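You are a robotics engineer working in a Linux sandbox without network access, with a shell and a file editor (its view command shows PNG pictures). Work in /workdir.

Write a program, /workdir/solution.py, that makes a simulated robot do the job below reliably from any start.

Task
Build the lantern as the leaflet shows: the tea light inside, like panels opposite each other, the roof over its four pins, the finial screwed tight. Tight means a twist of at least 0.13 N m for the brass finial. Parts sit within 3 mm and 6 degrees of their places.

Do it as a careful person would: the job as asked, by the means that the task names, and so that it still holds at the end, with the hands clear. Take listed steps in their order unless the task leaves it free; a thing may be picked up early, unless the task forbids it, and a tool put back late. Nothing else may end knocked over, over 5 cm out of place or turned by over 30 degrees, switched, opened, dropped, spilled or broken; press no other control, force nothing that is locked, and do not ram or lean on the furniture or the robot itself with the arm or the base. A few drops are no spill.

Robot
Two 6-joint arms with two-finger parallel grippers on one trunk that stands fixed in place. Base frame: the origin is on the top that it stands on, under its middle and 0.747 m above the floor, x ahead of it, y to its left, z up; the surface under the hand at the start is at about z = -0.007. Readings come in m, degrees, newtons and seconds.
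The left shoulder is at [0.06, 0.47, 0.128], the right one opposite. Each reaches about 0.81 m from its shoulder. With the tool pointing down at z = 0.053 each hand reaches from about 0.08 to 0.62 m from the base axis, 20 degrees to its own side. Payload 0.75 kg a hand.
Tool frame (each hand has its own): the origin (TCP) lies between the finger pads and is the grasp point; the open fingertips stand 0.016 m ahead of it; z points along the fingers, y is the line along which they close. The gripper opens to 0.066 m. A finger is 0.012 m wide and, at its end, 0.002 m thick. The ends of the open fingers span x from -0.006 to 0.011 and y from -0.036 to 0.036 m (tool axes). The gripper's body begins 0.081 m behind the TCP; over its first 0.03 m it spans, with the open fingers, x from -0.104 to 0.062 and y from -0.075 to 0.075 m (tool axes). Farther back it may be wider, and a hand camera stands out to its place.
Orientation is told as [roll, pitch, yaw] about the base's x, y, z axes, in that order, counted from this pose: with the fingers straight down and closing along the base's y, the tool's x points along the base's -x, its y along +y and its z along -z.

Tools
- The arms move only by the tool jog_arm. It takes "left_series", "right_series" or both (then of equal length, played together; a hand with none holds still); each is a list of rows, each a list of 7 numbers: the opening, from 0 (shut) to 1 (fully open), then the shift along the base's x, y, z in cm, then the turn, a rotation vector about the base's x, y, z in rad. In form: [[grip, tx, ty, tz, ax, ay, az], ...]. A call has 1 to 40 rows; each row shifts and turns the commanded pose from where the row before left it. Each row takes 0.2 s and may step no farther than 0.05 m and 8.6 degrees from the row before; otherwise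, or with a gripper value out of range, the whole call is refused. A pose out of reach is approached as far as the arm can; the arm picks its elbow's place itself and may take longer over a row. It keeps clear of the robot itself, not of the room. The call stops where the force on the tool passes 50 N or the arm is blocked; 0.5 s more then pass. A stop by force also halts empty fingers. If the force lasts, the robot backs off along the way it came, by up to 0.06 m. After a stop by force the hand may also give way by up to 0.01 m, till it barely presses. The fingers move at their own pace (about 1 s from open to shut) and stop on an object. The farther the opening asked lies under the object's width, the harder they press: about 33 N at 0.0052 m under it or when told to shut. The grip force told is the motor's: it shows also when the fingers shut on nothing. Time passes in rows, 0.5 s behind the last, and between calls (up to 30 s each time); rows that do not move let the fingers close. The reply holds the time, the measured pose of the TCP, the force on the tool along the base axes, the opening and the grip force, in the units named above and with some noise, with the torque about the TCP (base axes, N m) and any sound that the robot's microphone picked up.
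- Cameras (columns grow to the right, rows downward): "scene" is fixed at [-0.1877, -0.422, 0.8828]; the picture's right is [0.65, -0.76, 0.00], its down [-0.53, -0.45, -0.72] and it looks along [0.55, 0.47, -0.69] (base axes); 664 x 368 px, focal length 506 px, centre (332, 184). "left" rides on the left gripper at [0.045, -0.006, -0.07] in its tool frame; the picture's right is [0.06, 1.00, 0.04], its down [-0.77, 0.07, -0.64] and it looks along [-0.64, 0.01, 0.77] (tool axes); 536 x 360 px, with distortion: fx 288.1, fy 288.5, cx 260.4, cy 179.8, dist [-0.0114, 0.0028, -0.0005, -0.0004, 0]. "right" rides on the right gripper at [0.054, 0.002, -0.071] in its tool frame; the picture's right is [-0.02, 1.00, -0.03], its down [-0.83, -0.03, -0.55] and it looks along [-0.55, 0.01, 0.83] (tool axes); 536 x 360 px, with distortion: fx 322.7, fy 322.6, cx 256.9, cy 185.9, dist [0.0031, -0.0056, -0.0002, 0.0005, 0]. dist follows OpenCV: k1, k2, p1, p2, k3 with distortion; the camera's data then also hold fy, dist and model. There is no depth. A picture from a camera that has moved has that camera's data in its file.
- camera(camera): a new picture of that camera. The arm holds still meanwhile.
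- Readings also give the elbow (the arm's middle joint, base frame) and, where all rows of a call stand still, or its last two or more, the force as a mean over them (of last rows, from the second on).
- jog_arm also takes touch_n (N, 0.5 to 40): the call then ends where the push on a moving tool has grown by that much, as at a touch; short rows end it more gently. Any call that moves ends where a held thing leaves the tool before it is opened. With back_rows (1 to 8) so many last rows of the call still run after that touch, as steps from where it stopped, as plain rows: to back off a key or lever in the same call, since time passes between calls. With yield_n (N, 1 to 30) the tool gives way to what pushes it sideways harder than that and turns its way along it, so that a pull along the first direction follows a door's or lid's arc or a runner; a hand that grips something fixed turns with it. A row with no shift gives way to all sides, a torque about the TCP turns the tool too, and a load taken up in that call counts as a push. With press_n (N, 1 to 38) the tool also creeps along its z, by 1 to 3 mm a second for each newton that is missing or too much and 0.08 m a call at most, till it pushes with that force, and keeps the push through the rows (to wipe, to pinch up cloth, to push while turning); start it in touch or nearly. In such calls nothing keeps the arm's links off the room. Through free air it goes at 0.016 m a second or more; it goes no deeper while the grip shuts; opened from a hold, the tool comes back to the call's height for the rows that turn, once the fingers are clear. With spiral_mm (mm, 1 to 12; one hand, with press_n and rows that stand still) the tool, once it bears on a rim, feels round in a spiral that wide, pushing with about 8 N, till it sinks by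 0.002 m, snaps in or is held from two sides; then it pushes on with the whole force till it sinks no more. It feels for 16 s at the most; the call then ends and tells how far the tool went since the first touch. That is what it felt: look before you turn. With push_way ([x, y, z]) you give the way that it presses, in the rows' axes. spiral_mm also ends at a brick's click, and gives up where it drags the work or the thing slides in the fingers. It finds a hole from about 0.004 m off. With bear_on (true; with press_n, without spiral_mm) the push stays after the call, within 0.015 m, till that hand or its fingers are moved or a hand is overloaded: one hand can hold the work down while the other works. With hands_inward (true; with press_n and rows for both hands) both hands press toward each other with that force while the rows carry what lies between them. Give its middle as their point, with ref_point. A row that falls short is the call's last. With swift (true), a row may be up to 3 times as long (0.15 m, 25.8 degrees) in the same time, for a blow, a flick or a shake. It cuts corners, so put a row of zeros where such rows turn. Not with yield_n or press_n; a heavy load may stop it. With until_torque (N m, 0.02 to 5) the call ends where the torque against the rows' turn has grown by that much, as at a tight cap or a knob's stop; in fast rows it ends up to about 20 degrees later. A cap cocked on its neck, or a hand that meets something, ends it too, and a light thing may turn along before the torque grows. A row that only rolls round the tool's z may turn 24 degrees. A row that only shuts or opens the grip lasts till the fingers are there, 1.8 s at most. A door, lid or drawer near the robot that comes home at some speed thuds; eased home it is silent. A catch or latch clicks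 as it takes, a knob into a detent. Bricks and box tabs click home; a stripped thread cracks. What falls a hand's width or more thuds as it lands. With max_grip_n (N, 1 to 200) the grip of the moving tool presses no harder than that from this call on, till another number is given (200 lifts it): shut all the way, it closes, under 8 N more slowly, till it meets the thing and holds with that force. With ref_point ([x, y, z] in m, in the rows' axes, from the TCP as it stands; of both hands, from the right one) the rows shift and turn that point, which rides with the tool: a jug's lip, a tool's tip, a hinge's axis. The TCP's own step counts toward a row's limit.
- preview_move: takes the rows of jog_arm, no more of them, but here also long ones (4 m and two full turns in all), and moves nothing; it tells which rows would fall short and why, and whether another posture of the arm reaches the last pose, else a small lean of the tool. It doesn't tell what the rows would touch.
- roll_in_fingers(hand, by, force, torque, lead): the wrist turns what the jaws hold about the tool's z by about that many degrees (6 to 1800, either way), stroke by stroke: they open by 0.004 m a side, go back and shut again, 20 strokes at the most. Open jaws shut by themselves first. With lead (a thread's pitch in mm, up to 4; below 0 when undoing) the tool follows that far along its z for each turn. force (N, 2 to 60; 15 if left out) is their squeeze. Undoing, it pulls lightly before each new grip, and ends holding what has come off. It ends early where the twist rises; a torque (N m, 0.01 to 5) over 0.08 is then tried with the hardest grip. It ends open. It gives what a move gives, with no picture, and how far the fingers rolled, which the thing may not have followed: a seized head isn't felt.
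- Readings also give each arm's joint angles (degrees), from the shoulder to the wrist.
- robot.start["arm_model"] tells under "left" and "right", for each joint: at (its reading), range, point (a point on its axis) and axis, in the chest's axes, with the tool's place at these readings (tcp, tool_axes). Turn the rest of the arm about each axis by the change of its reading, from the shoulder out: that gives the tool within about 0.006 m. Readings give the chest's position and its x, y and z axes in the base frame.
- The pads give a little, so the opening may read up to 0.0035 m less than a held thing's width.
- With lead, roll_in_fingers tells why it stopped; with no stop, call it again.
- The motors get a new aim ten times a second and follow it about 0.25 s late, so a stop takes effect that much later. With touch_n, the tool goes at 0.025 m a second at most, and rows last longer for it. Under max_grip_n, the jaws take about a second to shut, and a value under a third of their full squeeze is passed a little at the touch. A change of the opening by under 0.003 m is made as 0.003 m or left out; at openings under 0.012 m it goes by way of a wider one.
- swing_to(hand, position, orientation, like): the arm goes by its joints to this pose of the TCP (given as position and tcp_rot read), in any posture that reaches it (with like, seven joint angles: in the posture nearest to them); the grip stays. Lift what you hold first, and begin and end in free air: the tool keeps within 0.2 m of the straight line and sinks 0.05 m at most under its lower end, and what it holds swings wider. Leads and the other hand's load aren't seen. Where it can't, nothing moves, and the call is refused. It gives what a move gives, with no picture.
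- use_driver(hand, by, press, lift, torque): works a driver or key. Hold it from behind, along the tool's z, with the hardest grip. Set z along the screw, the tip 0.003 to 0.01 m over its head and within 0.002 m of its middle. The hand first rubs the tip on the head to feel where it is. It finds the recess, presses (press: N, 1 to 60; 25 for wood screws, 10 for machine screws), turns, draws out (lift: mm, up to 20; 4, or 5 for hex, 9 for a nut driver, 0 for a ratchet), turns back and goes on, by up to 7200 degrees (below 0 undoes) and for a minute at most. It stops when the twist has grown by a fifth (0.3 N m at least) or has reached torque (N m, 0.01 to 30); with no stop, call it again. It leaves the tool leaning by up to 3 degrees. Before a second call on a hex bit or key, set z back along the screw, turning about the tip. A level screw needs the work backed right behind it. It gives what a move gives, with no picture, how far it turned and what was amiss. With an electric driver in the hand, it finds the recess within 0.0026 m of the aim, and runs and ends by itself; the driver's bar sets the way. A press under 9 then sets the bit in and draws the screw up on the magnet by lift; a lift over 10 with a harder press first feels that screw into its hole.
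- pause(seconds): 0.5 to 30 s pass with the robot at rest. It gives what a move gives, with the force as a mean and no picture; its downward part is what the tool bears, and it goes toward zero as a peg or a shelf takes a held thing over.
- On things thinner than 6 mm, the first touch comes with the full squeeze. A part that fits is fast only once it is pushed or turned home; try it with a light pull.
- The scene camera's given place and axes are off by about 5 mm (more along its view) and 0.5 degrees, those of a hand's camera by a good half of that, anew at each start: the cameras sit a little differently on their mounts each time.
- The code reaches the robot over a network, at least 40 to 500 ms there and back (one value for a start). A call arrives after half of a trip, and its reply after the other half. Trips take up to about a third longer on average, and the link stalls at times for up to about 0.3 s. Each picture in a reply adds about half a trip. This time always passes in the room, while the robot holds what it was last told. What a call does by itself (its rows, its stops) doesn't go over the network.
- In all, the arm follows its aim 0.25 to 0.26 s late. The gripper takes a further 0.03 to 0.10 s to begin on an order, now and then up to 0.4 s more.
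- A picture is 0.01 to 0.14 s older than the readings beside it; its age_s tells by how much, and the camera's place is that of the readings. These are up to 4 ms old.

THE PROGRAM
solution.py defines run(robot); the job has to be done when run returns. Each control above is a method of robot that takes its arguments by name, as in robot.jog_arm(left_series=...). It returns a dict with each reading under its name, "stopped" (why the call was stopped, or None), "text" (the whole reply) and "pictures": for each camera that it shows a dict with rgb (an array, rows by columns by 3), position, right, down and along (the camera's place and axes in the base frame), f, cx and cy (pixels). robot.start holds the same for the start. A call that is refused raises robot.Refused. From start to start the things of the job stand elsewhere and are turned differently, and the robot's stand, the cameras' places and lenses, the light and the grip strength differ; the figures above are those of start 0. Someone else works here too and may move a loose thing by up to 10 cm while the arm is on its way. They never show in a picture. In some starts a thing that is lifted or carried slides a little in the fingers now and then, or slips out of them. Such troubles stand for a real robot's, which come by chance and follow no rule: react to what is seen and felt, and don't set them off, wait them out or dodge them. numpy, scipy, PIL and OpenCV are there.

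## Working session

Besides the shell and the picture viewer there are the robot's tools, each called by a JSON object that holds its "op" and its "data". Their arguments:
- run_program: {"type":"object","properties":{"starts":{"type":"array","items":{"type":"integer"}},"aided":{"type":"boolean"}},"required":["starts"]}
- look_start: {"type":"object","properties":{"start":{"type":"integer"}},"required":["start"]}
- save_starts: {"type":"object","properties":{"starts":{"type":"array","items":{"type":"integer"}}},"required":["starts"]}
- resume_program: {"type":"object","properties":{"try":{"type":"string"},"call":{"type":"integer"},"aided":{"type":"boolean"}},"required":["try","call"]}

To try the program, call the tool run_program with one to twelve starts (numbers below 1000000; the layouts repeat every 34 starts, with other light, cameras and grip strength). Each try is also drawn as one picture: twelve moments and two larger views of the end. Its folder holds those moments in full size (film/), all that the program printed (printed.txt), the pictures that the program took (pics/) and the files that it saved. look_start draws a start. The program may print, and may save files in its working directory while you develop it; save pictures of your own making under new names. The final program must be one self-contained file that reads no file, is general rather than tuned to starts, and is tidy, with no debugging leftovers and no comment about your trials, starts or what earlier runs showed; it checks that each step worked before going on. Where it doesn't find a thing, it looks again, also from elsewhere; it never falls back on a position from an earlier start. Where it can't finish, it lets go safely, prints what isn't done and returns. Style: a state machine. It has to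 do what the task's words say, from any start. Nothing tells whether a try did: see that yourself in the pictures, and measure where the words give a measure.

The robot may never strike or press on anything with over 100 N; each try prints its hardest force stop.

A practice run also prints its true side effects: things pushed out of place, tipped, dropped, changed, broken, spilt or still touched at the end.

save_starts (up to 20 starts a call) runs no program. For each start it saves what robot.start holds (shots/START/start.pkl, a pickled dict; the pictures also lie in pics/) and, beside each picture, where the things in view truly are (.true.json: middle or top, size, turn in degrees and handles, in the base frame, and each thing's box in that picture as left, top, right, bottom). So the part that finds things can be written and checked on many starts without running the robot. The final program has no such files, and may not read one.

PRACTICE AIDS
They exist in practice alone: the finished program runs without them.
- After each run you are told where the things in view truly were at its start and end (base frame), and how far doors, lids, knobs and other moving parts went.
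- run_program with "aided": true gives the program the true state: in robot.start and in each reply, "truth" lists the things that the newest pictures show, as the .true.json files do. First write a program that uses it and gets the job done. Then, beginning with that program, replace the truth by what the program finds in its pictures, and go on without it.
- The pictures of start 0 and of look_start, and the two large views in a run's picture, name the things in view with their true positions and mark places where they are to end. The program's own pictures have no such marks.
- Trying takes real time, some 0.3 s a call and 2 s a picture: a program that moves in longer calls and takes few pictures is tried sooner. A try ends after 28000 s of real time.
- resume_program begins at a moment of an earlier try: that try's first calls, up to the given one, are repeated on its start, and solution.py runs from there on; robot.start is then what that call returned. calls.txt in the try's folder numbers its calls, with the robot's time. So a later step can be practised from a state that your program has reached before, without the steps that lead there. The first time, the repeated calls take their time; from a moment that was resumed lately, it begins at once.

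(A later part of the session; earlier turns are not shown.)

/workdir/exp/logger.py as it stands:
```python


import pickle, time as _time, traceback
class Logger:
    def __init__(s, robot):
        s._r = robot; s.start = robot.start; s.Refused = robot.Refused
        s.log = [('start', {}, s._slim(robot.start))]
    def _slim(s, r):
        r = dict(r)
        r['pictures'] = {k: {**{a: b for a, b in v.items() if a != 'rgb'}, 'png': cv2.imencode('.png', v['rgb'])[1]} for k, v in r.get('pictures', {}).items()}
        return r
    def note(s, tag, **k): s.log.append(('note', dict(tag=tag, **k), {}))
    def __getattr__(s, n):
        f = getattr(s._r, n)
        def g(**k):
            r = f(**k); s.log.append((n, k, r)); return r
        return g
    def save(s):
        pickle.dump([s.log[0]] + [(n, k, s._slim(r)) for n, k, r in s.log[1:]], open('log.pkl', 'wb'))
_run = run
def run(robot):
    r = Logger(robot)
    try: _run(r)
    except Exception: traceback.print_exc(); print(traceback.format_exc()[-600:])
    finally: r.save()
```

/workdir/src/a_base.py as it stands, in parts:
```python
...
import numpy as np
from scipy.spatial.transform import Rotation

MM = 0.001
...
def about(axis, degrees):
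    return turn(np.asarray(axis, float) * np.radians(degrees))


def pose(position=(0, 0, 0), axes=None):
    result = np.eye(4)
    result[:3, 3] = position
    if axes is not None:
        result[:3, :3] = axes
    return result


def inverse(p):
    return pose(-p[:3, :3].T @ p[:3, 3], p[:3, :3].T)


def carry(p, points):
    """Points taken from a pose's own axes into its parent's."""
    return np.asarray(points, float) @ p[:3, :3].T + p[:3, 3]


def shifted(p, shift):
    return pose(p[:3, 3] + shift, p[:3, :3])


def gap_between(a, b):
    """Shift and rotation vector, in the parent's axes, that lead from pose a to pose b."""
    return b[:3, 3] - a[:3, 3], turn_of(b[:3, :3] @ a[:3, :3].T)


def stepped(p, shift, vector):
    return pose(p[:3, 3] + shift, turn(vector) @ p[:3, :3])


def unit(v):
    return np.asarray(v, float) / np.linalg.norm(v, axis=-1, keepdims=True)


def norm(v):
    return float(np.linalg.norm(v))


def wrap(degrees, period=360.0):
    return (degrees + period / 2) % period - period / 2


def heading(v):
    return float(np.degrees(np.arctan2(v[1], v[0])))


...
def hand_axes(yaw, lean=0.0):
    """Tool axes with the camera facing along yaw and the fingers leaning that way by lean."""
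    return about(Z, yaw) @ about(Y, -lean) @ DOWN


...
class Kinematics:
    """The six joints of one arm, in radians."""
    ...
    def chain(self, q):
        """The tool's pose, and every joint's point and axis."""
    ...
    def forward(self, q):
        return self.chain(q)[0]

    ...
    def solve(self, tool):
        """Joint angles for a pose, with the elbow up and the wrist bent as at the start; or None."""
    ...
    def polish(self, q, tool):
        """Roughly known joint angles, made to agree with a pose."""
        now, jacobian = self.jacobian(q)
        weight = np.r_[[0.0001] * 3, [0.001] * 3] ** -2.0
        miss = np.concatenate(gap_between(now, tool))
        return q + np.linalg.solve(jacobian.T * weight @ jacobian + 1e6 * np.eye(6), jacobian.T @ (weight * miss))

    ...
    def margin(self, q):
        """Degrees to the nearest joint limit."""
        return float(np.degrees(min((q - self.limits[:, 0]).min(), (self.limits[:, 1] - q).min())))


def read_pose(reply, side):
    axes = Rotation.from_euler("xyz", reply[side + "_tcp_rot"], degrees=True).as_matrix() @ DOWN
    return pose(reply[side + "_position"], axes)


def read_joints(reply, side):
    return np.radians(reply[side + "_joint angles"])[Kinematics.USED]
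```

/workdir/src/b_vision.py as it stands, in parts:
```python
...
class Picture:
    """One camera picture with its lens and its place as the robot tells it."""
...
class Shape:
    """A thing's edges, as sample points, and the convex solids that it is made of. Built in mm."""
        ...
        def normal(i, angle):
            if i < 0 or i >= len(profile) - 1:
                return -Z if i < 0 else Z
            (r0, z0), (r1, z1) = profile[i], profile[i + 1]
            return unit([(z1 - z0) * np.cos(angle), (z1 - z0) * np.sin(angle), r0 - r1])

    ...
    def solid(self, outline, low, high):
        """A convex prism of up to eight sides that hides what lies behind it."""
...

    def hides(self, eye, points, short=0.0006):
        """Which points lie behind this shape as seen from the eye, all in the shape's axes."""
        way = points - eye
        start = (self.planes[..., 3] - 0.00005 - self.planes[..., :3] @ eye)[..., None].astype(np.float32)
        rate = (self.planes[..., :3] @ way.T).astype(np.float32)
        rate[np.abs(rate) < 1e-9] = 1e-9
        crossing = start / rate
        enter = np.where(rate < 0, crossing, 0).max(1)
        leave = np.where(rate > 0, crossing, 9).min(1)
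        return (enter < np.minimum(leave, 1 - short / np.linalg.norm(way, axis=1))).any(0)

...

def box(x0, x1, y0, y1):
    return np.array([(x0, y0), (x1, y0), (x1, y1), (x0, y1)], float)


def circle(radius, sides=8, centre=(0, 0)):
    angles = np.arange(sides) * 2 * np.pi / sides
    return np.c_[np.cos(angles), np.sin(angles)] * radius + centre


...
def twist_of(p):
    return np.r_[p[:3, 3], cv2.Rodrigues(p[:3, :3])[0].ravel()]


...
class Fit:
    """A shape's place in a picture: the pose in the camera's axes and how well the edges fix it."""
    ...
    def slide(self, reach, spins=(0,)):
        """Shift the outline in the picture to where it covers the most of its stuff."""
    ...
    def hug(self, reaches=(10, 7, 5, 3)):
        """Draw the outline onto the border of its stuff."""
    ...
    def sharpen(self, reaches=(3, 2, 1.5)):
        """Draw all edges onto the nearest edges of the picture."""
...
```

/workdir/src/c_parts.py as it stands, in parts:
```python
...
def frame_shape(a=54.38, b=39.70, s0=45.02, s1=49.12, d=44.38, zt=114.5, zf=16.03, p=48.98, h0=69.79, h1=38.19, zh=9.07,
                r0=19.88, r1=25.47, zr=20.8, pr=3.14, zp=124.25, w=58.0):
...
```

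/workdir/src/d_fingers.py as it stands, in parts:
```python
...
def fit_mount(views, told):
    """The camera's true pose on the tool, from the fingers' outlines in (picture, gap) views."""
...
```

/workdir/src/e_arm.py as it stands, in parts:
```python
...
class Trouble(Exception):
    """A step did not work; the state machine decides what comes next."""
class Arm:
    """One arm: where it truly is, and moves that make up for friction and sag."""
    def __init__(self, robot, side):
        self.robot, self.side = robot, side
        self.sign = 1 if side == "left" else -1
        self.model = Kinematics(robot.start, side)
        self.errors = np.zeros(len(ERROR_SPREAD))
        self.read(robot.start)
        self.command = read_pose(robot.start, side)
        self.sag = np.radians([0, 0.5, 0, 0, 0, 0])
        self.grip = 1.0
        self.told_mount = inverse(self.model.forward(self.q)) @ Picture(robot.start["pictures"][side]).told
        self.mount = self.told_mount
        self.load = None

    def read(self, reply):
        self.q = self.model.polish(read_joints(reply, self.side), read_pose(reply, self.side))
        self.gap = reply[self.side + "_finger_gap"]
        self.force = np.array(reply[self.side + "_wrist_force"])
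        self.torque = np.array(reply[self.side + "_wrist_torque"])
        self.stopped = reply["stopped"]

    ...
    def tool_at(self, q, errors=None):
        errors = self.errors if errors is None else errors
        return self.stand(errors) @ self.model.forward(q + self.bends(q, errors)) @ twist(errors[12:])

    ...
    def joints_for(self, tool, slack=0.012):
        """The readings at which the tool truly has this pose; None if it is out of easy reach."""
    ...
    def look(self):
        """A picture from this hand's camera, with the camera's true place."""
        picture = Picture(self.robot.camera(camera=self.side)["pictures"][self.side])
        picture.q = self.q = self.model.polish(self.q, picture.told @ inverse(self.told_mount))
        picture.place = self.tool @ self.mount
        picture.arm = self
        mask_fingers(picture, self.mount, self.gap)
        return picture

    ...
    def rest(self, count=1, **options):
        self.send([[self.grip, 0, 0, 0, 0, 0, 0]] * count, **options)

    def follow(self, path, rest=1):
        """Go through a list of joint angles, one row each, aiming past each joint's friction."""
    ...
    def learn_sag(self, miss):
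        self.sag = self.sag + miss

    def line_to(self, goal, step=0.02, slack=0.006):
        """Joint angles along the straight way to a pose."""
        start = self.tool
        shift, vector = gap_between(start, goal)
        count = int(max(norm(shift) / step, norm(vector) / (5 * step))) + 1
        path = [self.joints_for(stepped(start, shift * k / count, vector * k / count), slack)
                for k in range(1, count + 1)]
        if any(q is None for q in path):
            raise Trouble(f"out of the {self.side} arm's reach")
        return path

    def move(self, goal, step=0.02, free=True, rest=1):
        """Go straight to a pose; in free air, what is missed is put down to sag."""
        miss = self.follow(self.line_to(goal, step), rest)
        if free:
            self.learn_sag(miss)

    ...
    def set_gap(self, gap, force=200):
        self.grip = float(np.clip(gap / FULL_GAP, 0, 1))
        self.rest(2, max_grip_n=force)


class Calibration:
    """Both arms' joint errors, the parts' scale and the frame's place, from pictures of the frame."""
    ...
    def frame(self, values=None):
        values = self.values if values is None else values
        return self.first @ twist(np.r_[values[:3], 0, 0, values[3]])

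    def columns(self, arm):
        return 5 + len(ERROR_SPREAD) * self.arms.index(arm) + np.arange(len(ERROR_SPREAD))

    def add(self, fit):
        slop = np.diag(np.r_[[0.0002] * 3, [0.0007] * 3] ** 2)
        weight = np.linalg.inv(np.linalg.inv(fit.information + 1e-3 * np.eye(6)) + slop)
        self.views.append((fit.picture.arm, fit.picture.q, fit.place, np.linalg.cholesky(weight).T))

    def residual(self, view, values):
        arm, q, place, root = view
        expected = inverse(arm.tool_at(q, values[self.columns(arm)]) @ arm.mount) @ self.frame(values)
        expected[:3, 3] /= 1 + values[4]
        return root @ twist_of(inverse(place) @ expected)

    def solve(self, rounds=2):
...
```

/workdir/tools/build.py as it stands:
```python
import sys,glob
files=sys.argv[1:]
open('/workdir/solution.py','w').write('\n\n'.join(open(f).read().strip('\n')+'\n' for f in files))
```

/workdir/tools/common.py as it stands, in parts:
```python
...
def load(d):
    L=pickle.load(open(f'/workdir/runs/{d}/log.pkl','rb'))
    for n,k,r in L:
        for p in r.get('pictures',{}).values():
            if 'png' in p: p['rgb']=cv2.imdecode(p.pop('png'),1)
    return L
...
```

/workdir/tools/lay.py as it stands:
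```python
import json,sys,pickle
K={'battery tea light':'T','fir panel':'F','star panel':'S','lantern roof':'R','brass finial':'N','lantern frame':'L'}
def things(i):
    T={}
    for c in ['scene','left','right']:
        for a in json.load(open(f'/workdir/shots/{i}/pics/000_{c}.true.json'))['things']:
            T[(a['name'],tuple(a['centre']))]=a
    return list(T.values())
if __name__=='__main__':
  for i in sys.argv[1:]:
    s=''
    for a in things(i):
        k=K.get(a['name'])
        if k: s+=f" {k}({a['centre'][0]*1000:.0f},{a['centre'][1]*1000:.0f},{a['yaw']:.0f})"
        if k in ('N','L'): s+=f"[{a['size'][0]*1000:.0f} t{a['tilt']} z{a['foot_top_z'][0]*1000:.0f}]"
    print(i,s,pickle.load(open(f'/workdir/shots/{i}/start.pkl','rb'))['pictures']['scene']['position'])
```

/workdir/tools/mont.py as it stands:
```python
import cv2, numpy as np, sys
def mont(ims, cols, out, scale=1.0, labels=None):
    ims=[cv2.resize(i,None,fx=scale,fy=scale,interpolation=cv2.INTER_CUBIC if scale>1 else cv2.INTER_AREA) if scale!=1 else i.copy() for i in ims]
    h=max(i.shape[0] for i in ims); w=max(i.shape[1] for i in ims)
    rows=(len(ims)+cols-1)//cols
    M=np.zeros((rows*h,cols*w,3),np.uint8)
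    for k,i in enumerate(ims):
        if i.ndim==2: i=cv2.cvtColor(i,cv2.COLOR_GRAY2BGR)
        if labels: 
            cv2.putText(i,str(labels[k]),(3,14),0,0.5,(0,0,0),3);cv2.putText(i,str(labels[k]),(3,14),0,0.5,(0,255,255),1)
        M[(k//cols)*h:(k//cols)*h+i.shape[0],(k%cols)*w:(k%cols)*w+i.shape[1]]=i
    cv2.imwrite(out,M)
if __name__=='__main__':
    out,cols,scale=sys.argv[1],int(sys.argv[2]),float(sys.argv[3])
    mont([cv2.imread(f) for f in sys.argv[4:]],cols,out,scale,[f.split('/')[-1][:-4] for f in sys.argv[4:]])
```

```bash
cd /workdir && python3 - <<'E'
import re
p='src/b_vision.py'; s=open(p).read()
s=s.replace('''    def hides(self, eye''','''    def moved(self, place, scale=1.0):
        """The same shape, scaled and then put at a place in its own axes."""
        other = Shape(self.stuff)
        other.edges = (self.edges[:, :12].reshape(-1, 4, 3) @ place[:3, :3].T).reshape(-1, 12)
        other.edges = np.c_[carry(place, self.edges[:, :3] * scale), other.edges[:, 3:], self.edges[:, 12]]
        other.corners = [carry(place, corners * scale) for corners in self.corners]
        other.planes = carry_planes(place, self.planes * [1, 1, 1, scale])
        return other

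    def cloud(self):
        """Points spread through the solids, a finger's width apart."""
        points = []
        for corners in self.corners:
            spans = [np.linspace(a, b, int((b - a) / 0.016) + 2) for a, b in zip(corners.min(0), corners.max(0))]
            points += itertools.product(*spans)
        points = np.array(points)
        return np.vstack([points[distances(self.planes, points).min(0) < 0.0005], *self.corners])

    def hides(self, eye''')
s=s.replace('''def box(x0''','''def carry_planes(place, planes):
    normals = planes[..., :3] @ place[:3, :3].T
    return np.concatenate([normals, planes[..., 3:] + normals @ place[:3, 3:]], -1)


def distances(planes, points):
    """For each convex solid and each point, how far outside it lies at least."""
    return (planes[..., :3] @ points.T - planes[..., 3:]).max(1)


def box(x0''')
open(p,'w').write(s)
E
cat > src/f_world.py <<'E'
# ------------------------------------------------------------------- world

def ball_grid(xs, ys, zs, radius):
    return [(x, y, z, radius) for x, y, z in itertools.product(xs, ys, zs)]


def finger_balls():
    balls = ball_grid((-14, 14), (14, 32), (-54, -72), 13)
    for share in (0.02, 0.1, 0.2, 0.33, 0.5, 0.72, 1.0):
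        radius = 1 + 8.5 * share
        xs = np.linspace(-1.8 - 19 * share + radius, 8 + 10 * share - radius, 3)
        balls += ball_grid(xs, [1 + 13.5 * share], [16.2 - 51 * share], radius)
    return np.array(balls) * MM


FINGER_BALLS = finger_balls()
HAND_BALLS = MM * np.array(ball_grid((-18, 18), (-50, -25, 0, 25, 50), [-97], 19)
                           + ball_grid((-55, -84), [0], [-118], 27)
                           + ball_grid([52], [0], [-85], 22)
                           + ball_grid([0], [0], (-130, -165, -200), 42))


def hand_balls(gap):
    """Centres and radii of balls that fill the hand, in the tool's axes."""
    finger = FINGER_BALLS + [0, gap / 2, 0, 0]
    return np.vstack([finger, finger * [1, -1, 1, 1], HAND_BALLS])


def carry_balls(place, balls):
    return np.c_[carry(place, balls[:, :3]), balls[:, 3]]


def link_balls(arm, q):
    points = arm.model.chain(q)[1]
    centres = np.vstack([np.linspace(points[1], points[2], 6), np.linspace(points[2], points[4], 7)[1:]])
    return np.c_[centres, np.full(len(centres), 0.045)]


class Thing:
    """Something on the table or in a hand."""

    def __init__(self, kind, shape, place):
        self.kind, self.shape, self.place = kind, shape, place
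        self.built = False


class Room:
    """What one arm has to keep clear of just now."""

    def __init__(self, arm, other, things):
        self.arm = arm
        solids = [carry_planes(thing.place, thing.shape.planes) for thing in things if thing is not arm.load]
        self.planes = np.concatenate(solids)
        self.balls = np.vstack([carry_balls(other.tool, hand_balls(other.gap)), link_balls(other, other.q)])
        self.body = hand_balls(arm.gap)
        if arm.load:
            cloud = carry(arm.hold, arm.load.shape.cloud())
            self.body = np.vstack([self.body, np.c_[cloud, np.zeros(len(cloud))]])

    def around(self, balls):
        """The least free space round some balls; the other arm gets an extra berth."""
        apart = cdist(self.balls[:, :3], balls[:, :3]) - self.balls[:, 3:] - 0.015
        return float((np.minimum(distances(self.planes, balls[:, :3]).min(0), apart.min(0)) - balls[:, 3]).min())

    def clearance(self, q, gap=None):
        body = self.body if gap is None else hand_balls(gap)
        return self.around(np.vstack([carry_balls(self.arm.tool_at(q), body), link_balls(self.arm, q)[3:]]))

    def raised(self, q, height):
        """A posture with the same tool axes, higher up and as much nearer the shoulder as that takes."""
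        tool = self.arm.tool_at(q)
        inward = unit((self.arm.model.shoulder - tool[:3, 3]) * [1, 1, 0])
        for pull in np.arange(0, 0.2, 0.02):
            found = self.arm.joints_for(shifted(tool, height * Z + pull * inward))
            if found is not None:
                return found
        return q

    def detours(self, start, goal):
        yield []
        for height in (0.05, 0.11):
            yield [self.raised((start + goal) / 2, height)]
            yield [self.raised(start, height), self.raised(goal, height)]
        for height in (0.04, 0.1):
            yield [self.raised(start, height), self.raised((start + goal) / 2, 0.16), self.raised(goal, height)]
            yield [self.raised(start, height), self.arm.home, self.raised(goal, height)]
        chance = np.random.default_rng(0)
        for _ in range(30):
            middle = self.raised((start + goal + self.arm.home) / 3 + chance.normal(0, 0.3, 6), 0.05)
            if self.arm.model.margin(middle) > 3 and middle[4] > 0.3 and middle[2] > 0.4:
                yield [self.raised(start, chance.uniform(0, 0.1)), middle, self.raised(goal, chance.uniform(0, 0.1))]

    def route(self, goal, berth=0.03):
        """Postures that lead to a goal, with the full berth except near ends that have less."""
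        start = self.arm.q
        ends = np.array([self.clearance(start), self.clearance(goal)])
        best, chosen = -np.inf, None
        for vias in self.detours(start, goal):
            path = self.arm.through([start, *vias, goal], 0.015)
            spare = np.inf
            for k, q in enumerate(path):
                needed = min(berth, *(ends - 0.004 + 0.002 * np.array([k + 1, len(path) - 1 - k])))
                spare = min(spare, self.clearance(q) - needed)
                if spare < best:
                    break
            if spare > best:
                best, chosen = spare, [start, *vias, goal]
            if best >= 0:
                break
        if best < -0.4 * max(0.005, min(berth, *ends)):
            raise Trouble(f"no free way for the {self.arm.side} arm")
        return chosen


def block(outline, low, high, place=np.eye(4)):
    shape = Shape(None)
    shape.solid(outline, low, high)
    return Thing("fixture", shape, place)


def trunk():
    return [block(circle(65), -50, 40), block(circle(40, centre=(-10, 0)), -50, 900)]


def unseen_table():
    """Everything that might stand on the table, as one block, and the leaflet behind it."""
    return [block(box(120, 900, -1200, 1200), -50, 135), block(box(-400, 900, -1200, 1200), -50, 10),
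            block(box(520, 900, -1200, 400), -50, 275)]


def furniture(board, scale):
    """The table, the mat, the leaflet and the neighbouring job, placed from the frame's holders."""
    upright = board @ pose(axes=about(X, 90))
    return [block(box(-900, 900, -1500, 1500), -60, -8.5, board),
            block(box(-143, 143, -375, 375) * scale, -9, 0, board),
            block([(160, -9), (400, -9), (400, 270), (270, 270)], -270, 270, upright),
            block([(110, -9), (400, -9), (400, 270), (220, 270)], 500, 1200, upright),
            block(box(400, 900, -1500, 1500), -9, 1500, board)]
E
cat > src/g_sight.py <<'E'
# ------------------------------------------------------------------- sight

def spread_of(metres, degrees):
    return np.diag(np.r_[np.resize(metres, 3), np.radians(np.resize(degrees, 3))] ** 2)


def view_spread(seen, metres, degrees):
    """How uncertain a thing's pose in a picture is, in its own axes, for a given doubt about the camera."""
    back = inverse(seen)
    lever = np.block([[back[:3, :3], np.cross(back[:3, 3], back[:3, :3].T).T], [np.zeros((3, 3)), back[:3, :3]]])
    return lever @ spread_of(metres, degrees) @ lever.T


def view_pose(arm, target, yaw, dip, distance, roll=0.0):
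    """The tool pose from which the camera looks at a target along yaw, dip degrees below the level."""
    sight = about(Y, 7) @ unit(arm.mount[:3, 2] * [1, 0, 1])
    axes = hand_axes(yaw, 90 - dip - np.degrees(np.arctan2(-sight[0], sight[2]))) @ about(sight, roll)
    return pose(target - axes @ (sight * distance + arm.mount[:3, 3]), axes)


def spread_out(postures, count, start):
    """So many postures as unlike each other as can be, in an order that keeps the way short."""
    postures = np.array(postures)
    chosen = [int(cdist([start], postures).argmin())]
    while len(chosen) < min(count, len(postures)):
        chosen.append(int(cdist(postures[chosen] * [3, 2, 2, 1, 1, 0.6], postures * [3, 2, 2, 1, 1, 0.6]).min(0).argmax()))
    order = [chosen.pop(0)]
    while chosen:
        order.append(chosen.pop(int(cdist(postures[order[-1:]], postures[chosen]).argmin())))
    return postures[order]


class Bench:
    """The two arms and what they know of the table."""

    def __init__(self, robot):
        self.robot = robot
        self.arms = self.left, self.right = [Arm(robot, "left"), Arm(robot, "right")]
        self.fixtures = trunk() + unseen_table()
        self.parts = []
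        self.frame = None
        self.scale = 1.0
        self.chance = np.random.default_rng(0)

    def other(self, arm):
        return self.right if arm is self.left else self.left

    def room(self, arm, without=()):
        return Room(arm, self.other(arm), [t for t in self.fixtures + self.parts if t not in without])

    def travel(self, arm, q):
        arm.learn_sag(arm.follow(arm.through(self.room(arm).route(q), 0.03 if arm.load else 0.042)))

    def park(self, arm):
        if np.abs(arm.q - arm.home).max() > 0.1:
            self.travel(arm, arm.home)

    def bearing(self, arm, point):
        return heading(point - arm.model.shoulder)

    def viewpoints(self, arm, target, count, yaws, dips, ranges, rolls, berth=0.04, slack=0.025):
        """Free postures that look at a target, drawn from the given spans."""
        room, found = self.room(arm), []
        for _ in range(40 * count):
            values = [self.chance.uniform(*span) for span in (yaws, dips, ranges, rolls)]
            q = arm.joints_for(view_pose(arm, target, *values), slack)
            if q is not None and q[4] > 0.45 and room.clearance(q) > berth:
                found.append(q)
                if len(found) == count:
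                    break
        return found

    def search_frame(self, picture):
        """The best match of the frame anywhere in front of the robot, in one picture."""
        fits = []
        for x, y in itertools.product((0.24, 0.33, 0.42), (-0.12, -0.02, 0.08, 0.18)):
            guess = inverse(picture.place) @ pose((x, y, 0.004))
            spread = view_spread(guess, 0.01, 3) + spread_of((0.05, 0.05, 0.005), (0.1, 0.1, 10))
            fits.append(Fit(picture, FRAME, guess, spread).slide(70, (-10, 0, 10)).hug((14, 10, 7, 5, 3)).sharpen())
        best = max(fits, key=lambda fit: fit.support * min(fit.count, 600))
        return best if best.support > 0.55 and best.count > 400 else None

    def find_frame(self):
        for y, arm in itertools.product((0.03, -0.08, 0.14), self.arms):
            target = np.array([0.33, y, 0.05])
            self.park(self.other(arm))
            bearing = self.bearing(arm, target)
            for q in self.viewpoints(arm, target, 1, (bearing - 10, bearing + 10), (50, 58), (0.32, 0.36), (0, 0)):
                self.travel(arm, q)
                fit = self.search_frame(arm.look())
                if fit:
                    place = fit.picture.place @ fit.place
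                    return pose((*place[:2, 3], 0.004), about(Z, wrap(heading(place[:3, 0]), 90)))
        raise Trouble("the frame is nowhere to be seen")

    def calibrate_arm(self, arm, calibration):
        self.park(self.other(arm))
        target = carry(calibration.frame(), 0.06 * Z)
        bearing = self.bearing(arm, target)
        postures = self.viewpoints(arm, target, 120, (bearing - 80, bearing + 80), (30, 88), (0.2, 0.3), (-100, 100))
        pictures, fits = [], []
        for q in spread_out(postures, 14, arm.q):
            self.travel(arm, q)
            picture = arm.look()
            pictures.append((picture, arm.gap))
            guess = calibration.expected(arm, picture.q)
            fit = Fit(picture, FRAME, guess, view_spread(guess, 0.015, 4))
            if len(fits) < 6:
                fit.slide(70, (-5, 0, 5))
            if fit.hug().sharpen().support > 0.55 and fit.count > 300:
                fits.append(fit)
                calibration.add(fit)
                calibration.solve(1)
        if len(fits) < 8:
            raise Trouble(f"the {arm.side} camera saw too little of the frame")
        arm.mount = fit_mount(pictures[::2], arm.told_mount)[0]

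    def calibrate(self):
        for arm in self.arms:
            arm.mount = fit_mount([(Picture(self.robot.start["pictures"][arm.side]), arm.gap)], arm.told_mount)[0]
        calibration = Calibration(self.arms, self.find_frame())
        for arm in self.arms:
            self.calibrate_arm(arm, calibration)
        self.residual = calibration.solve(3)
        self.scale = 1 + calibration.values[4]
        self.board = calibration.frame()
        self.frame = Thing("frame", FRAME.moved(np.eye(4), self.scale), self.board)
        self.parts = [self.frame]
E
python3 - <<'E'
p='/workdir/src/e_arm.py'; s=open(p).read()
s=s.replace('''        self.load = None
''','''        self.load = self.hold = None
        self.home = self.model.solve(pose((0.27, 0.42 * self.sign, 0.27), hand_axes(-15 * self.sign, 10)))
''')
s=s.replace('''        picture = Picture(self.robot.camera(camera=self.side)["pictures"][self.side])
        picture.q = self.q = self.model.polish(self.q, picture.told @ inverse(self.told_mount))
''','''        for _ in range(3):
            picture = Picture(self.robot.camera(camera=self.side)["pictures"][self.side])
            shift, vector = gap_between(self.model.forward(self.q) @ self.told_mount, picture.told)
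            if norm(shift) + 0.1 * norm(vector) < 0.0005:
                break
            self.rest(3)
        picture.q = self.q = self.model.polish(self.q, picture.told @ inverse(self.told_mount))
''')
s=s.replace('''    def line_to(self''','''    def through(self, postures, step):
        """Joint angles along straight lines between postures, the tool going about a step at a time."""
        path = []
        for a, b in zip(postures, postures[1:]):
            tools = [self.model.forward(q) for q in np.linspace(a, b, 4)]
            pieces = [gap_between(*pair) for pair in zip(tools, tools[1:])]
            length = 3 * max(max(norm(shift), 0.32 * norm(vector)) for shift, vector in pieces)
            path += list(np.linspace(a, b, int(max(length, 0.2 * np.abs(b - a).max()) / step) + 2)[1:])
        return path

    def line_to(self''')
s=s.replace('''    def residual(self, view, values):
        arm, q, place, root = view
        expected = inverse(arm.tool_at(q, values[self.columns(arm)]) @ arm.mount) @ self.frame(values)
        expected[:3, 3] /= 1 + values[4]
        return root @ twist_of(inverse(place) @ expected)
''','''    def expected(self, arm, q, values=None):
        """Where a frame of the drawn size would have to stand before the camera to look like the real one."""
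        values = self.values if values is None else values
        seen = inverse(arm.tool_at(q, values[self.columns(arm)]) @ arm.mount) @ self.frame(values)
        seen[:3, 3] /= 1 + values[4]
        return seen

    def residual(self, view, values):
        arm, q, place, root = view
        return root @ twist_of(inverse(place) @ self.expected(arm, q, values))
''')
open(p,'w').write(s)
p='/workdir/src/a_base.py'; s=open(p).read()
s=s.replace("from scipy.spatial.transform","from scipy.spatial.distance import cdist\nfrom scipy.spatial.transform")
open(p,'w').write(s)
open('/workdir/src/c_parts.py','a').write('\n\nFRAME = frame_shape()\n')
E
cat > exp/e2.py <<'E'
def run(robot):
    import time
    np.set_printoptions(precision=2,suppress=True,linewidth=170)
    t0=time.process_time()
    B=Bench(robot); B.calibrate()
    print('cpu',time.process_time()-t0,'res',B.residual,'W',116*B.scale,'frame',B.board[:3,3]*1000,heading(B.board[:3,0]))
    robot.note('calib',errors=[a.errors for a in B.arms],mounts=[a.mount for a in B.arms],board=B.board,scale=B.scale)
    B.fixtures=trunk()+furniture(B.board,B.scale)+[block(box(120,600,-1200,1200),-50,105)]
    def shot(a,tag):
        p=a.look(); robot.note('pic',kind=tag,side=a.side,place=p.place,gap=a.gap,tools=[b.tool for b in B.arms],gaps=[b.gap for b in B.arms])
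    # close views of post tops
    a=B.right
    for c in [(-47,-47),(47,-47)]:
        tg=carry(B.board,np.array([*c,112])*MM*B.scale)
        for yaws in [(-10,20),(30,60),(80,100),(110,140),(150,190)]:
            for q in B.viewpoints(a,tg,1,yaws,(45,88),(0.075,0.1),(-90,90),0.012,0.01):
                B.travel(a,q); shot(a,'post')
    B.park(a)
    # settle test
    a=B.left
    for k in range(4):
        goal=pose(B.board[:3,3]+[-0.047,0.02*k,0.21],hand_axes(-90,25+5*k))
        q=a.joints_for(goal)
        if q is None: continue
        B.travel(a,q)
        for d in [(0,0,0),(.002,0,0),(0,.001,0),(-.001,-.001,-.004)]:
            goal=shifted(goal,d); s=[]
            pt=carry(inverse(goal),goal[:3,3]-0.09*Z)
            for j in range(5):
                a.move(goal,.01); s.append((carry(a.tool,pt)-carry(goal,pt))*1000)
            print(k,d,np.linalg.norm(s,axis=1),s[-1])
    # hand photos
    goal=pose((0.3,0.05,0.22),hand_axes(-60,0))
    for yaw,gap in [(-100,.066),(-10,.066),(-10,0.0),(-100,0.),(-190,0.)]:
        B.park(B.right)
        goal=pose((0.27,0.08,0.2),hand_axes(yaw,0)); q=a.joints_for(goal)
        if q is None: continue
        B.travel(a,q); a.set_gap(gap); a.rest(4)
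        for q in B.viewpoints(B.right,goal[:3,3]+0.075*Z,1,(79,81),(0,4),(0.25,0.27),(0,0),0.03):
            B.travel(B.right,q); shot(B.right,'hand')
E
python3 tools/build.py src/*.py exp/e2.py exp/logger.py && python3 -c "
import solution,pickle
class R: start=pickle.load(open('shots/0/start.pkl','rb'))
B=solution.Bench(R); import numpy as np; print(np.degrees(B.left.home),np.degrees(B.right.home))
import time;t=time.time();print(np.degrees(B.room(B.left).route(B.left.home)).round(),time.time()-t)
tg=np.array([.35,0,.06]);b=B.bearing(B.left,tg);t=time.time();V=B.viewpoints(B.left,tg,120,(b-80,b+80),(30,88),(.2,.3),(-100,100));print(len(V),time.time()-t);print(np.degrees(solution.spread_out(V,14,B.left.q)).round())
"
```

```text
[ 13.114241   -33.0580714  112.5501004    0.32617467  90.55911414
  -1.90392202] [ 13.04031596 -33.05896595 112.55658199   0.34454478  90.5567355
  -1.97803118]
[[ 25.  -7.  93.  -0.  95.  25.]
 [ 13. -33. 113.   0.  91.  -2.]] 0.004976034164428711
120 0.2808105945587158
[[  61.    9.   83.   -1.   81.   16.]
 [  35.   14.   81.   35.   91.    3.]
 [  48.   27.   49.    4.  109.  -33.]
 [  75.   27.   54.  -20.  109.   16.]
 [  82.    7.  100.  -55.   72.  -30.]
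 [  49.   13.   74.   -3.   71.  -99.]
 [  69.   34.   45.  -31.   91. -106.]
 [  74.   15.   74.  -26.   60. -168.]
 [  43.    6.   93.   24.   43. -165.]
 [  45.   -2.  110.   51.   50.   54.]
 [  65.   -2.  100.    9.   54.   74.]
 [  60.   14.   72.    9.   63.  140.]
 [  77.    2.   96.  -19.   45.  146.]
 [  47.   29.   50.   33.   92.   97.]]
```

{"op": "run_program", "data": {"starts": [0,10]}}

```text
start 0: the program ran to its end; ended at 366 s after 295 calls; force stops 0; side effects: none; picture: runs/006_start0/film.png
truly, at the start (base frame, m): battery tea light middle [0.287, -0.042, 0.02], turned -29.0 degrees; fir panel middle [0.333, 0.231, 0.05], turned 86.0 degrees; fir panel middle [0.461, 0.222, 0.05], turned 86.0 degrees; star panel middle [0.342, 0.363, 0.05], turned 86.0 degrees; star panel middle [0.454, 0.357, 0.05], turned 83.0 degrees; lantern roof middle [0.412, -0.237, 0.023], turned 171.0 degrees; brass finial middle [0.257, 0.086, 0.015], turned 39.0 degrees; beeswax candle middle [0.381, -0.416, 0.048], turned -148.0 degrees; beeswax candle middle [0.458, -0.515, 0.048], turned -61.0 degrees; beeswax candle middle [0.479, -0.398, 0.048], turned -134.0 degrees; brass candle cup middle [0.353, -0.481, 0.019], turned -64.0 degrees; beeswax candle middle [0.463, -0.591, 0.048], turned -70.0 degrees; advent ring middle [0.32, -0.738, 0.017], turned -94.0 degrees; advent board middle [0.32, -0.739, 0.006], turned -94.0 degrees; advent leaflet middle [0.583, -0.756, 0.125], turned -94.0 degrees; lantern frame middle [0.375, 0.055, 0.064], turned -94.0 degrees
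truly, at the end (base frame, m): battery tea light middle [0.287, -0.042, 0.02], turned -29.0 degrees; fir panel middle [0.333, 0.231, 0.05], turned 86.0 degrees; fir panel middle [0.461, 0.222, 0.05], turned 86.0 degrees; star panel middle [0.342, 0.363, 0.05], turned 86.0 degrees; star panel middle [0.454, 0.357, 0.05], turned 83.0 degrees; lantern roof middle [0.412, -0.237, 0.023], turned 171.0 degrees; brass finial middle [0.257, 0.086, 0.015], turned 39.0 degrees; lantern frame middle [0.375, 0.055, 0.064], turned -94.0 degrees; lantern board middle [0.375, 0.055, 0.003], turned -94.0 degrees; lantern leaflet middle [0.648, 0.015, 0.125], turned -93.0 degrees; beeswax candle middle [0.381, -0.416, 0.048], turned -148.0 degrees
cpu 5.971779692 res 1.0849275005644639 W 115.32251343445571 frame [372.97  57.79   0.05] -3.6717997583381425
0 (0, 0, 0) [1.87 1.08 0.33 2.26 1.07] [ 0.78 -0.68 -0.28]
0 (0.002, 0, 0) [1.01 1.12 0.48 1.12 1.41] [0.33 0.87 1.06]
0 (0, 0.001, 0) [0.42 0.42 1.67 1.07 2.91] [ 1.19  0.15 -2.65]
0 (-0.001, -0.001, -0.004) [1.92 0.59 1.76 1.32 1.8 ] [-0.98  0.82 -1.27]
1 (0, 0, 0) [1.6  0.95 0.88 0.73 1.54] [ 0.94  1.05 -0.63]
1 (0.002, 0, 0) [1.41 0.66 1.39 1.71 1.25] [ 1.    0.29 -0.68]
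1 (0, 0.001, 0) [0.35 0.7  1.29 1.13 1.75] [-1.73  0.26  0.07]
1 (-0.001, -0.001, -0.004) [0.99 1.75 0.53 1.   0.48] [ 0.1  -0.47  0.04]
2 (0, 0, 0) [1.19 0.63 0.2  0.08 1.04] [ 0.58 -0.81  0.28]
2 (0.002, 0, 0) [0.31 0.68 0.8  1.78 1.46] [0.7  0.64 1.1 ]
2 (0, 0.001, 0) [0.83 0.47 1.42 0.76 1.02] [-0.55 -0.84 -0.18]
2 (-0.001, -0.001, -0.004) [1.72 0.96 1.04 2.09 1.11] [-0.99  0.49 -0.08]
3 (0, 0, 0) [2.51 1.49 0.35 1.59 1.6 ] [-1.5   0.55  0.14]
3 (0.002, 0, 0) [2.59 1.89 1.09 2.69 1.17] [ 0.11 -1.13  0.29]
3 (0, 0.001, 0) [0.53 1.53 1.17 0.58 0.52] [-0.25 -0.33 -0.31]
3 (-0.001, -0.001, -0.004) [1.04 1.05 1.27 1.03 0.67] [ 0.15  0.35 -0.55]

start 10: the program ran to its end; ended at 332 s after 225 calls; force stops 0; side effects: none; picture: runs/006_start10/film.png
truly, at the start (base frame, m): battery tea light middle [0.276, -0.167, 0.023], turned -163.0 degrees; fir panel middle [0.316, 0.394, 0.052], turned 78.0 degrees; fir panel middle [0.282, 0.278, 0.052], turned -85.0 degrees; star panel middle [0.395, 0.42, 0.052], turned 94.0 degrees; star panel middle [0.404, 0.284, 0.052], turned -87.0 degrees; lantern roof middle [0.424, -0.197, 0.026], turned -76.0 degrees; brass finial middle [0.212, 0.114, 0.018], turned -142.0 degrees; beeswax candle middle [0.427, -0.458, 0.05], turned -101.0 degrees; beeswax candle middle [0.427, -0.51, 0.05], turned -100.0 degrees; beeswax candle middle [0.427, -0.405, 0.051], turned -94.0 degrees; beeswax candle middle [0.427, -0.353, 0.051], turned -84.0 degrees; advent ring middle [0.353, -0.686, 0.02], turned -91.0 degrees; advent board middle [0.348, -0.688, 0.011], turned -90.0 degrees; advent leaflet middle [0.612, -0.676, 0.13], turned -90.0 degrees; lantern frame middle [0.348, 0.119, 0.064], turned -90.0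 degrees; lantern board middle [0.348, 0.119, 0.007], turned -90.0 degrees
truly, at the end (base frame, m): battery tea light middle [0.276, -0.167, 0.023], turned -163.0 degrees; fir panel middle [0.316, 0.394, 0.052], turned 78.0 degrees; fir panel middle [0.282, 0.278, 0.052], turned -85.0 degrees; star panel middle [0.395, 0.42, 0.052], turned 94.0 degrees; star panel middle [0.404, 0.284, 0.052], turned -87.0 degrees; lantern roof middle [0.424, -0.197, 0.026], turned -76.0 degrees; brass finial middle [0.212, 0.114, 0.018], turned -142.0 degrees; lantern frame middle [0.348, 0.119, 0.064], turned -90.0 degrees; lantern board middle [0.348, 0.119, 0.007], turned -90.0 degrees; lantern leaflet middle [0.601, 0.15, 0.13], turned -91.0 degrees; beeswax candle middle [0.426, -0.353, 0.051], turned -79.0 degrees; beeswax candle middle [0.428, -0.405, 0.051], turned -101.0 degrees
cpu 5.722368324 res 1.6034759884230816 W 111.12230119139572 frame [353.2  117.89   2.92] 0.08275001962194183
0 (0, 0, 0) [2.15 1.76 2.72 1.96 2.73] [ 0.53 -0.26  2.67]
0 (0.002, 0, 0) [2.69 0.53 3.35 2.4  4.44] [-1.56  2.03 -3.63]
0 (0, 0.001, 0) [4.77 1.92 1.18 2.28 1.83] [ 0.22 -1.22  1.35]
0 (-0.001, -0.001, -0.004) [1.01 1.01 1.83 1.99 2.76] [ 0.83 -1.79  1.93]
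1 (0, 0, 0) [2.79 2.23 3.1  2.79 2.02] [ 0.09 -1.25 -1.58]
1 (0.002, 0, 0) [1.1  0.75 4.06 2.83 1.37] [-1.32 -0.31 -0.21]
1 (0, 0.001, 0) [2.77 1.84 1.74 4.24 2.99] [ 0.59  0.94 -2.78]
1 (-0.001, -0.001, -0.004) [3.47 3.47 3.24 3.52 2.48] [-1.33  0.13  2.09]
2 (0, 0, 0) [2.91 4.7  3.88 1.96 1.91] [ 0.73 -0.81 -1.58]
2 (0.002, 0, 0) [2.45 3.85 4.29 3.91 1.25] [-0.99 -0.34  0.68]
2 (0, 0.001, 0) [2.91 3.01 3.43 2.88 4.36] [ 1.36  1.11 -3.99]
2 (-0.001, -0.001, -0.004) [5.81 4.5  4.28 3.58 2.95] [-2.04  0.33  2.1 ]
3 (0, 0, 0) [4.29 3.49 3.95 4.29 2.63] [-2.03 -0.39 -1.63]
3 (0.002, 0, 0) [1.65 3.27 4.21 3.16 3.21] [-1.32 -0.7  -2.84]
3 (0, 0.001, 0) [5.3  2.44 2.52 3.48 4.35] [-1.38 -0.1   4.12]
3 (-0.001, -0.001, -0.004) [4.55 3.34 3.77 4.58 3.19] [ 0.88  0.05 -3.06]
```

```bash
cd /workdir && cat >> tools/common.py <<'E'
def aims(L,side):
    """(index, aim joints after each row, q after call)"""
    S=L[0][2]; K=Kinematics(S,side); C=read_pose(S,side); out=[]
    for i,(n,k,r) in enumerate(L):
        if n=='jog_arm' and side+'_series' in k:
            A=[]
            for row in k[side+'_series']:
                C=stepped(C,np.array(row[1:4])/100,row[4:]); A.append(K.solve(C))
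            q=K.polish(read_joints(r,side),read_pose(r,side))
            out.append((i,A,q,r))
    return out
E
cat > /tmp/t.py <<'E'
exec(open('/workdir/tools/common.py').read())
for d in ['006_start0','006_start10']:
    L=load(d); O=aims(L,'left')
    O=[o for o in O if len(o[1])<=4][:24]
    pq=None
    for i,A,q,r in O:
        if pq is not None: print(i,len(A),'daim',np.degrees(A[-1]-pa),'dq',np.degrees(q-pq),'q-aim',np.degrees(q-A[-1]),r['time'])
        pq,pa=q,A[-1]
E
python3 /tmp/t.py; python3 tools/lay.py 10
```

```text
6 4 daim [-6.17  8.29 -6.84  3.94 -1.12  3.82] dq [-5.78  7.96 -6.24  3.64 -1.42  3.19] q-aim [ 0.07 -0.67  0.92  0.15  0.09 -0.34] 8.2
12 3 daim [ 18.46  28.66 -38.83 -30.57  30.56  -6.7 ] dq [ 18.18  28.82 -38.83 -30.01  30.01  -6.78] q-aim [-0.2  -0.51  0.92  0.71 -0.45 -0.42] 14.3
14 3 daim [0. 0. 0. 0. 0. 0.] dq [0. 0. 0. 0. 0. 0.] q-aim [-0.2  -0.51  0.92  0.71 -0.45 -0.42] 15.8
16 3 daim [0. 0. 0. 0. 0. 0.] dq [0. 0. 0. 0. 0. 0.] q-aim [-0.2  -0.51  0.92  0.71 -0.45 -0.42] 17.1
19 3 daim [ 11.44 -32.03  51.47 -25.25 -32.29 -29.58] dq [ 11.36 -29.89  49.68 -24.75 -31.4  -29.99] q-aim [-0.28  1.63 -0.88  1.21  0.43 -0.83] 21.4
21 3 daim [0. 0. 0. 0. 0. 0.] dq [-0.    0.01  0.01  0.   -0.    0.  ] q-aim [-0.28  1.64 -0.87  1.21  0.43 -0.83] 22.8
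23 3 daim [0. 0. 0. 0. 0. 0.] dq [0. 0. 0. 0. 0. 0.] q-aim [-0.28  1.64 -0.87  1.21  0.43 -0.83] 24.2
26 3 daim [-28.69  21.33 -40.73  38.38   2.8  -78.43] dq [-28.55  20.5  -41.11  37.82   4.3  -77.95] q-aim [-0.14  0.81 -1.26  0.66  1.92 -0.34] 28.3
28 3 daim [0. 0. 0. 0. 0. 0.] dq [0. 0. 0. 0. 0. 0.] q-aim [-0.14  0.81 -1.26  0.66  1.92 -0.34] 29.7
30 3 daim [0. 0. 0. 0. 0. 0.] dq [0. 0. 0. 0. 0. 0.] q-aim [-0.14  0.81 -1.26  0.66  1.92 -0.34] 31.1
33 3 daim [ -5.67 -20.85  28.62  14.79 -30.67 -39.33] dq [ -5.35 -19.01  27.9   13.95 -29.76 -38.79] q-aim [ 0.19  2.65 -1.98 -0.19  2.83  0.2 ] 34.9
35 3 daim [0. 0. 0. 0. 0. 0.] dq [0. 0. 0. 0. 0. 0.] q-aim [ 0.19  2.65 -1.98 -0.19  2.83  0.2 ] 36.2
37 3 daim [0. 0. 0. 0. 0. 0.] dq [0. 0. 0. 0. 0. 0.] q-aim [ 0.19  2.65 -1.98 -0.19  2.83  0.2 ] 37.6
42 3 daim [ -8.24 -10.76  27.67  19.57 -25.84  -0.64] dq [ -8.41 -11.61  28.38  18.66 -26.13  -0.43] q-aim [ 0.02  1.8  -1.27 -1.1   2.53  0.41] 45.2
44 3 daim [0. 0. 0. 0. 0. 0.] dq [0. 0. 0. 0. 0. 0.] q-aim [ 0.02  1.8  -1.27 -1.1   2.53  0.41] 46.6
46 3 daim [0. 0. 0. 0. 0. 0.] dq [0. 0. 0. 0. 0. 0.] q-aim [ 0.02  1.8  -1.27 -1.1   2.53  0.41] 48.0
51 3 daim [ 20.79   0.51  -6.52 -10.4   24.65 221.06] dq [ 21.03  -1.76  -4.44 -10.25  21.8  221.54] q-aim [ 0.26 -0.47  0.81 -0.96 -0.32  0.88] 59.5
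59 3 daim [ -4.63  12.46 -24.36   0.15   6.29  67.12] dq [ -4.47  15.48 -26.84  -0.35   8.61  67.2 ] q-aim [ 0.42  2.56 -1.67 -1.46  2.    0.96] 68.8
61 3 daim [0. 0. 0. 0. 0. 0.] dq [0. 0. 0. 0. 0. 0.] q-aim [ 0.42  2.56 -1.67 -1.46  2.    0.96] 70.3
63 3 daim [0. 0. 0. 0. 0. 0.] dq [0. 0. 0. 0. 0. 0.] q-aim [ 0.42  2.56 -1.67 -1.46  2.    0.96] 71.7
66 3 daim [ 17.94 -11.48  23.01 -29.43 -17.16   7.11] dq [ 17.71 -12.12  23.58 -28.56 -17.43   6.82] q-aim [ 0.18  1.92 -1.11 -0.59  1.72  0.67] 75.0
68 3 daim [0. 0. 0. 0. 0. 0.] dq [0. 0. 0. 0. 0. 0.] q-aim [ 0.18  1.92 -1.11 -0.59  1.72  0.67] 76.5
70 3 daim [0. 0. 0. 0. 0. 0.] dq [ 0.01 -0.    0.    0.    0.    0.  ] q-aim [ 0.19  1.91 -1.1  -0.59  1.72  0.68] 77.9
6 3 daim [0. 0. 0. 0. 0. 0.] dq [-0.01 -0.04  0.04 -0.    0.03 -0.  ] q-aim [-0.26  1.09  0.04  0.47 -0.14 -0.88] 8.6
8 3 daim [0. 0. 0. 0. 0. 0.] dq [-0.01 -0.    0.    0.01 -0.    0.04] q-aim [-0.27  1.09  0.04  0.47 -0.14 -0.84] 10.2
10 3 daim [0. 0. 0. 0. 0. 0.] dq [0. 0. 0. 0. 0. 0.] q-aim [-0.27  1.09  0.04  0.47 -0.14 -0.84] 11.7
13 3 daim [-22.93 -16.29  26.35  36.13 -14.48   5.4 ] dq [-22.9  -17.16  26.38  35.6  -14.32   5.93] q-aim [-0.24  0.22  0.07 -0.05  0.02 -0.31] 15.9
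15 3 daim [0. 0. 0. 0. 0. 0.] dq [0. 0. 0. 0. 0. 0.] q-aim [-0.24  0.22  0.07 -0.05  0.02 -0.31] 17.5
17 3 daim [0. 0. 0. 0. 0. 0.] dq [0. 0. 0. 0. 0. 0.] q-aim [-0.24  0.22  0.07 -0.05  0.02 -0.31] 19.1
20 3 daim [  1.04  32.27 -41.84 -17.9   32.09 -47.45] dq [  0.81  31.65 -40.64 -16.9   31.97 -47.44] q-aim [-0.47 -0.4   1.26  0.95 -0.1  -0.3 ] 23.7
22 3 daim [0. 0. 0. 0. 0. 0.] dq [0. 0. 0. 0. 0. 0.] q-aim [-0.47 -0.4   1.26  0.95 -0.1  -0.3 ] 25.3
24 3 daim [0. 0. 0. 0. 0. 0.] dq [0. 0. 0. 0. 0. 0.] q-aim [-0.47 -0.4   1.26  0.95 -0.1  -0.3 ] 27.0
31 3 daim [  10.95  -15.84   16.27   -8.64  -34.65 -131.13] dq [  11.9   -13.65   13.71  -10.59  -32.68 -129.83] q-aim [ 0.48  1.79 -1.29 -1.    1.87  1.  ] 37.3
35 3 daim [ 42.36 -13.02  27.22 -58.5  -14.97  -5.46] dq [ 42.5  -13.38  27.62 -57.62 -15.1   -5.99] q-aim [ 0.61  1.44 -0.89 -0.13  1.75  0.46] 42.9
37 3 daim [0. 0. 0. 0. 0. 0.] dq [-0.   -0.01  0.01  0.    0.01 -0.  ] q-aim [ 0.61  1.42 -0.88 -0.12  1.76  0.46] 44.5
39 3 daim [0. 0. 0. 0. 0. 0.] dq [0. 0. 0. 0. 0. 0.] q-aim [ 0.61  1.42 -0.88 -0.12  1.76  0.46] 46.1
42 3 daim [-13.77   3.93  -7.49  12.84  13.34 135.8 ] dq [-14.7    1.97  -6.38  14.51  11.93 133.4 ] q-aim [-0.32 -0.53  0.23  1.54  0.34 -1.94] 53.1
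44 3 daim [0. 0. 0. 0. 0. 0.] dq [0. 0. 0. 0. 0. 0.] q-aim [-0.32 -0.53  0.23  1.54  0.34 -1.94] 54.7
46 3 daim [0. 0. 0. 0. 0. 0.] dq [0. 0. 0. 0. 0. 0.] q-aim [-0.32 -0.53  0.23  1.54  0.34 -1.94] 56.4
51 3 daim [ -1.26  31.9  -47.26  24.04  35.15 116.56] dq [ -0.51  32.04 -46.45  21.88  34.66 118.6 ] q-aim [ 0.43 -0.39  1.04 -0.62 -0.15  0.1 ] 64.6
53 3 daim [0. 0. 0. 0. 0. 0.] dq [0. 0. 0. 0. 0. 0.] q-aim [ 0.43 -0.39  1.04 -0.62 -0.15  0.1 ] 66.2
55 3 daim [0. 0. 0. 0. 0. 0.] dq [0. 0. 0. 0. 0. 0.] q-aim [ 0.43 -0.39  1.04 -0.62 -0.15  0.1 ] 67.8
60 3 daim [-12.53 -15.31  14.92  12.52 -22.24  62.39] dq [-12.51 -12.97  12.83  12.33 -20.61  63.  ] q-aim [ 0.46  1.95 -1.05 -0.81  1.48  0.71] 75.0
62 3 daim [0. 0. 0. 0. 0. 0.] dq [0. 0. 0. 0. 0. 0.] q-aim [ 0.46  1.95 -1.05 -0.81  1.48  0.71] 76.6
64 3 daim [0. 0. 0. 0. 0. 0.] dq [0. 0. 0. 0. 0. 0.] q-aim [ 0.46  1.95 -1.05 -0.81  1.48  0.71] 78.2
67 3 daim [  7.78 -15.09  28.92 -10.32 -25.16 -22.04] dq [  8.2  -16.34  29.78 -11.13 -25.57 -20.49] q-aim [ 0.87  0.7  -0.19 -1.62  1.07  2.27] 82.2
10  T(276,-167,-163) F(316,394,78) F(282,278,-85) S(395,420,94) S(404,284,-87) R(424,-197,-76) N(212,114,-142)[25 t90 z6] L(348,119,-90)[109 t0 z6] [-0.2367 -0.4568  0.8826]
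```

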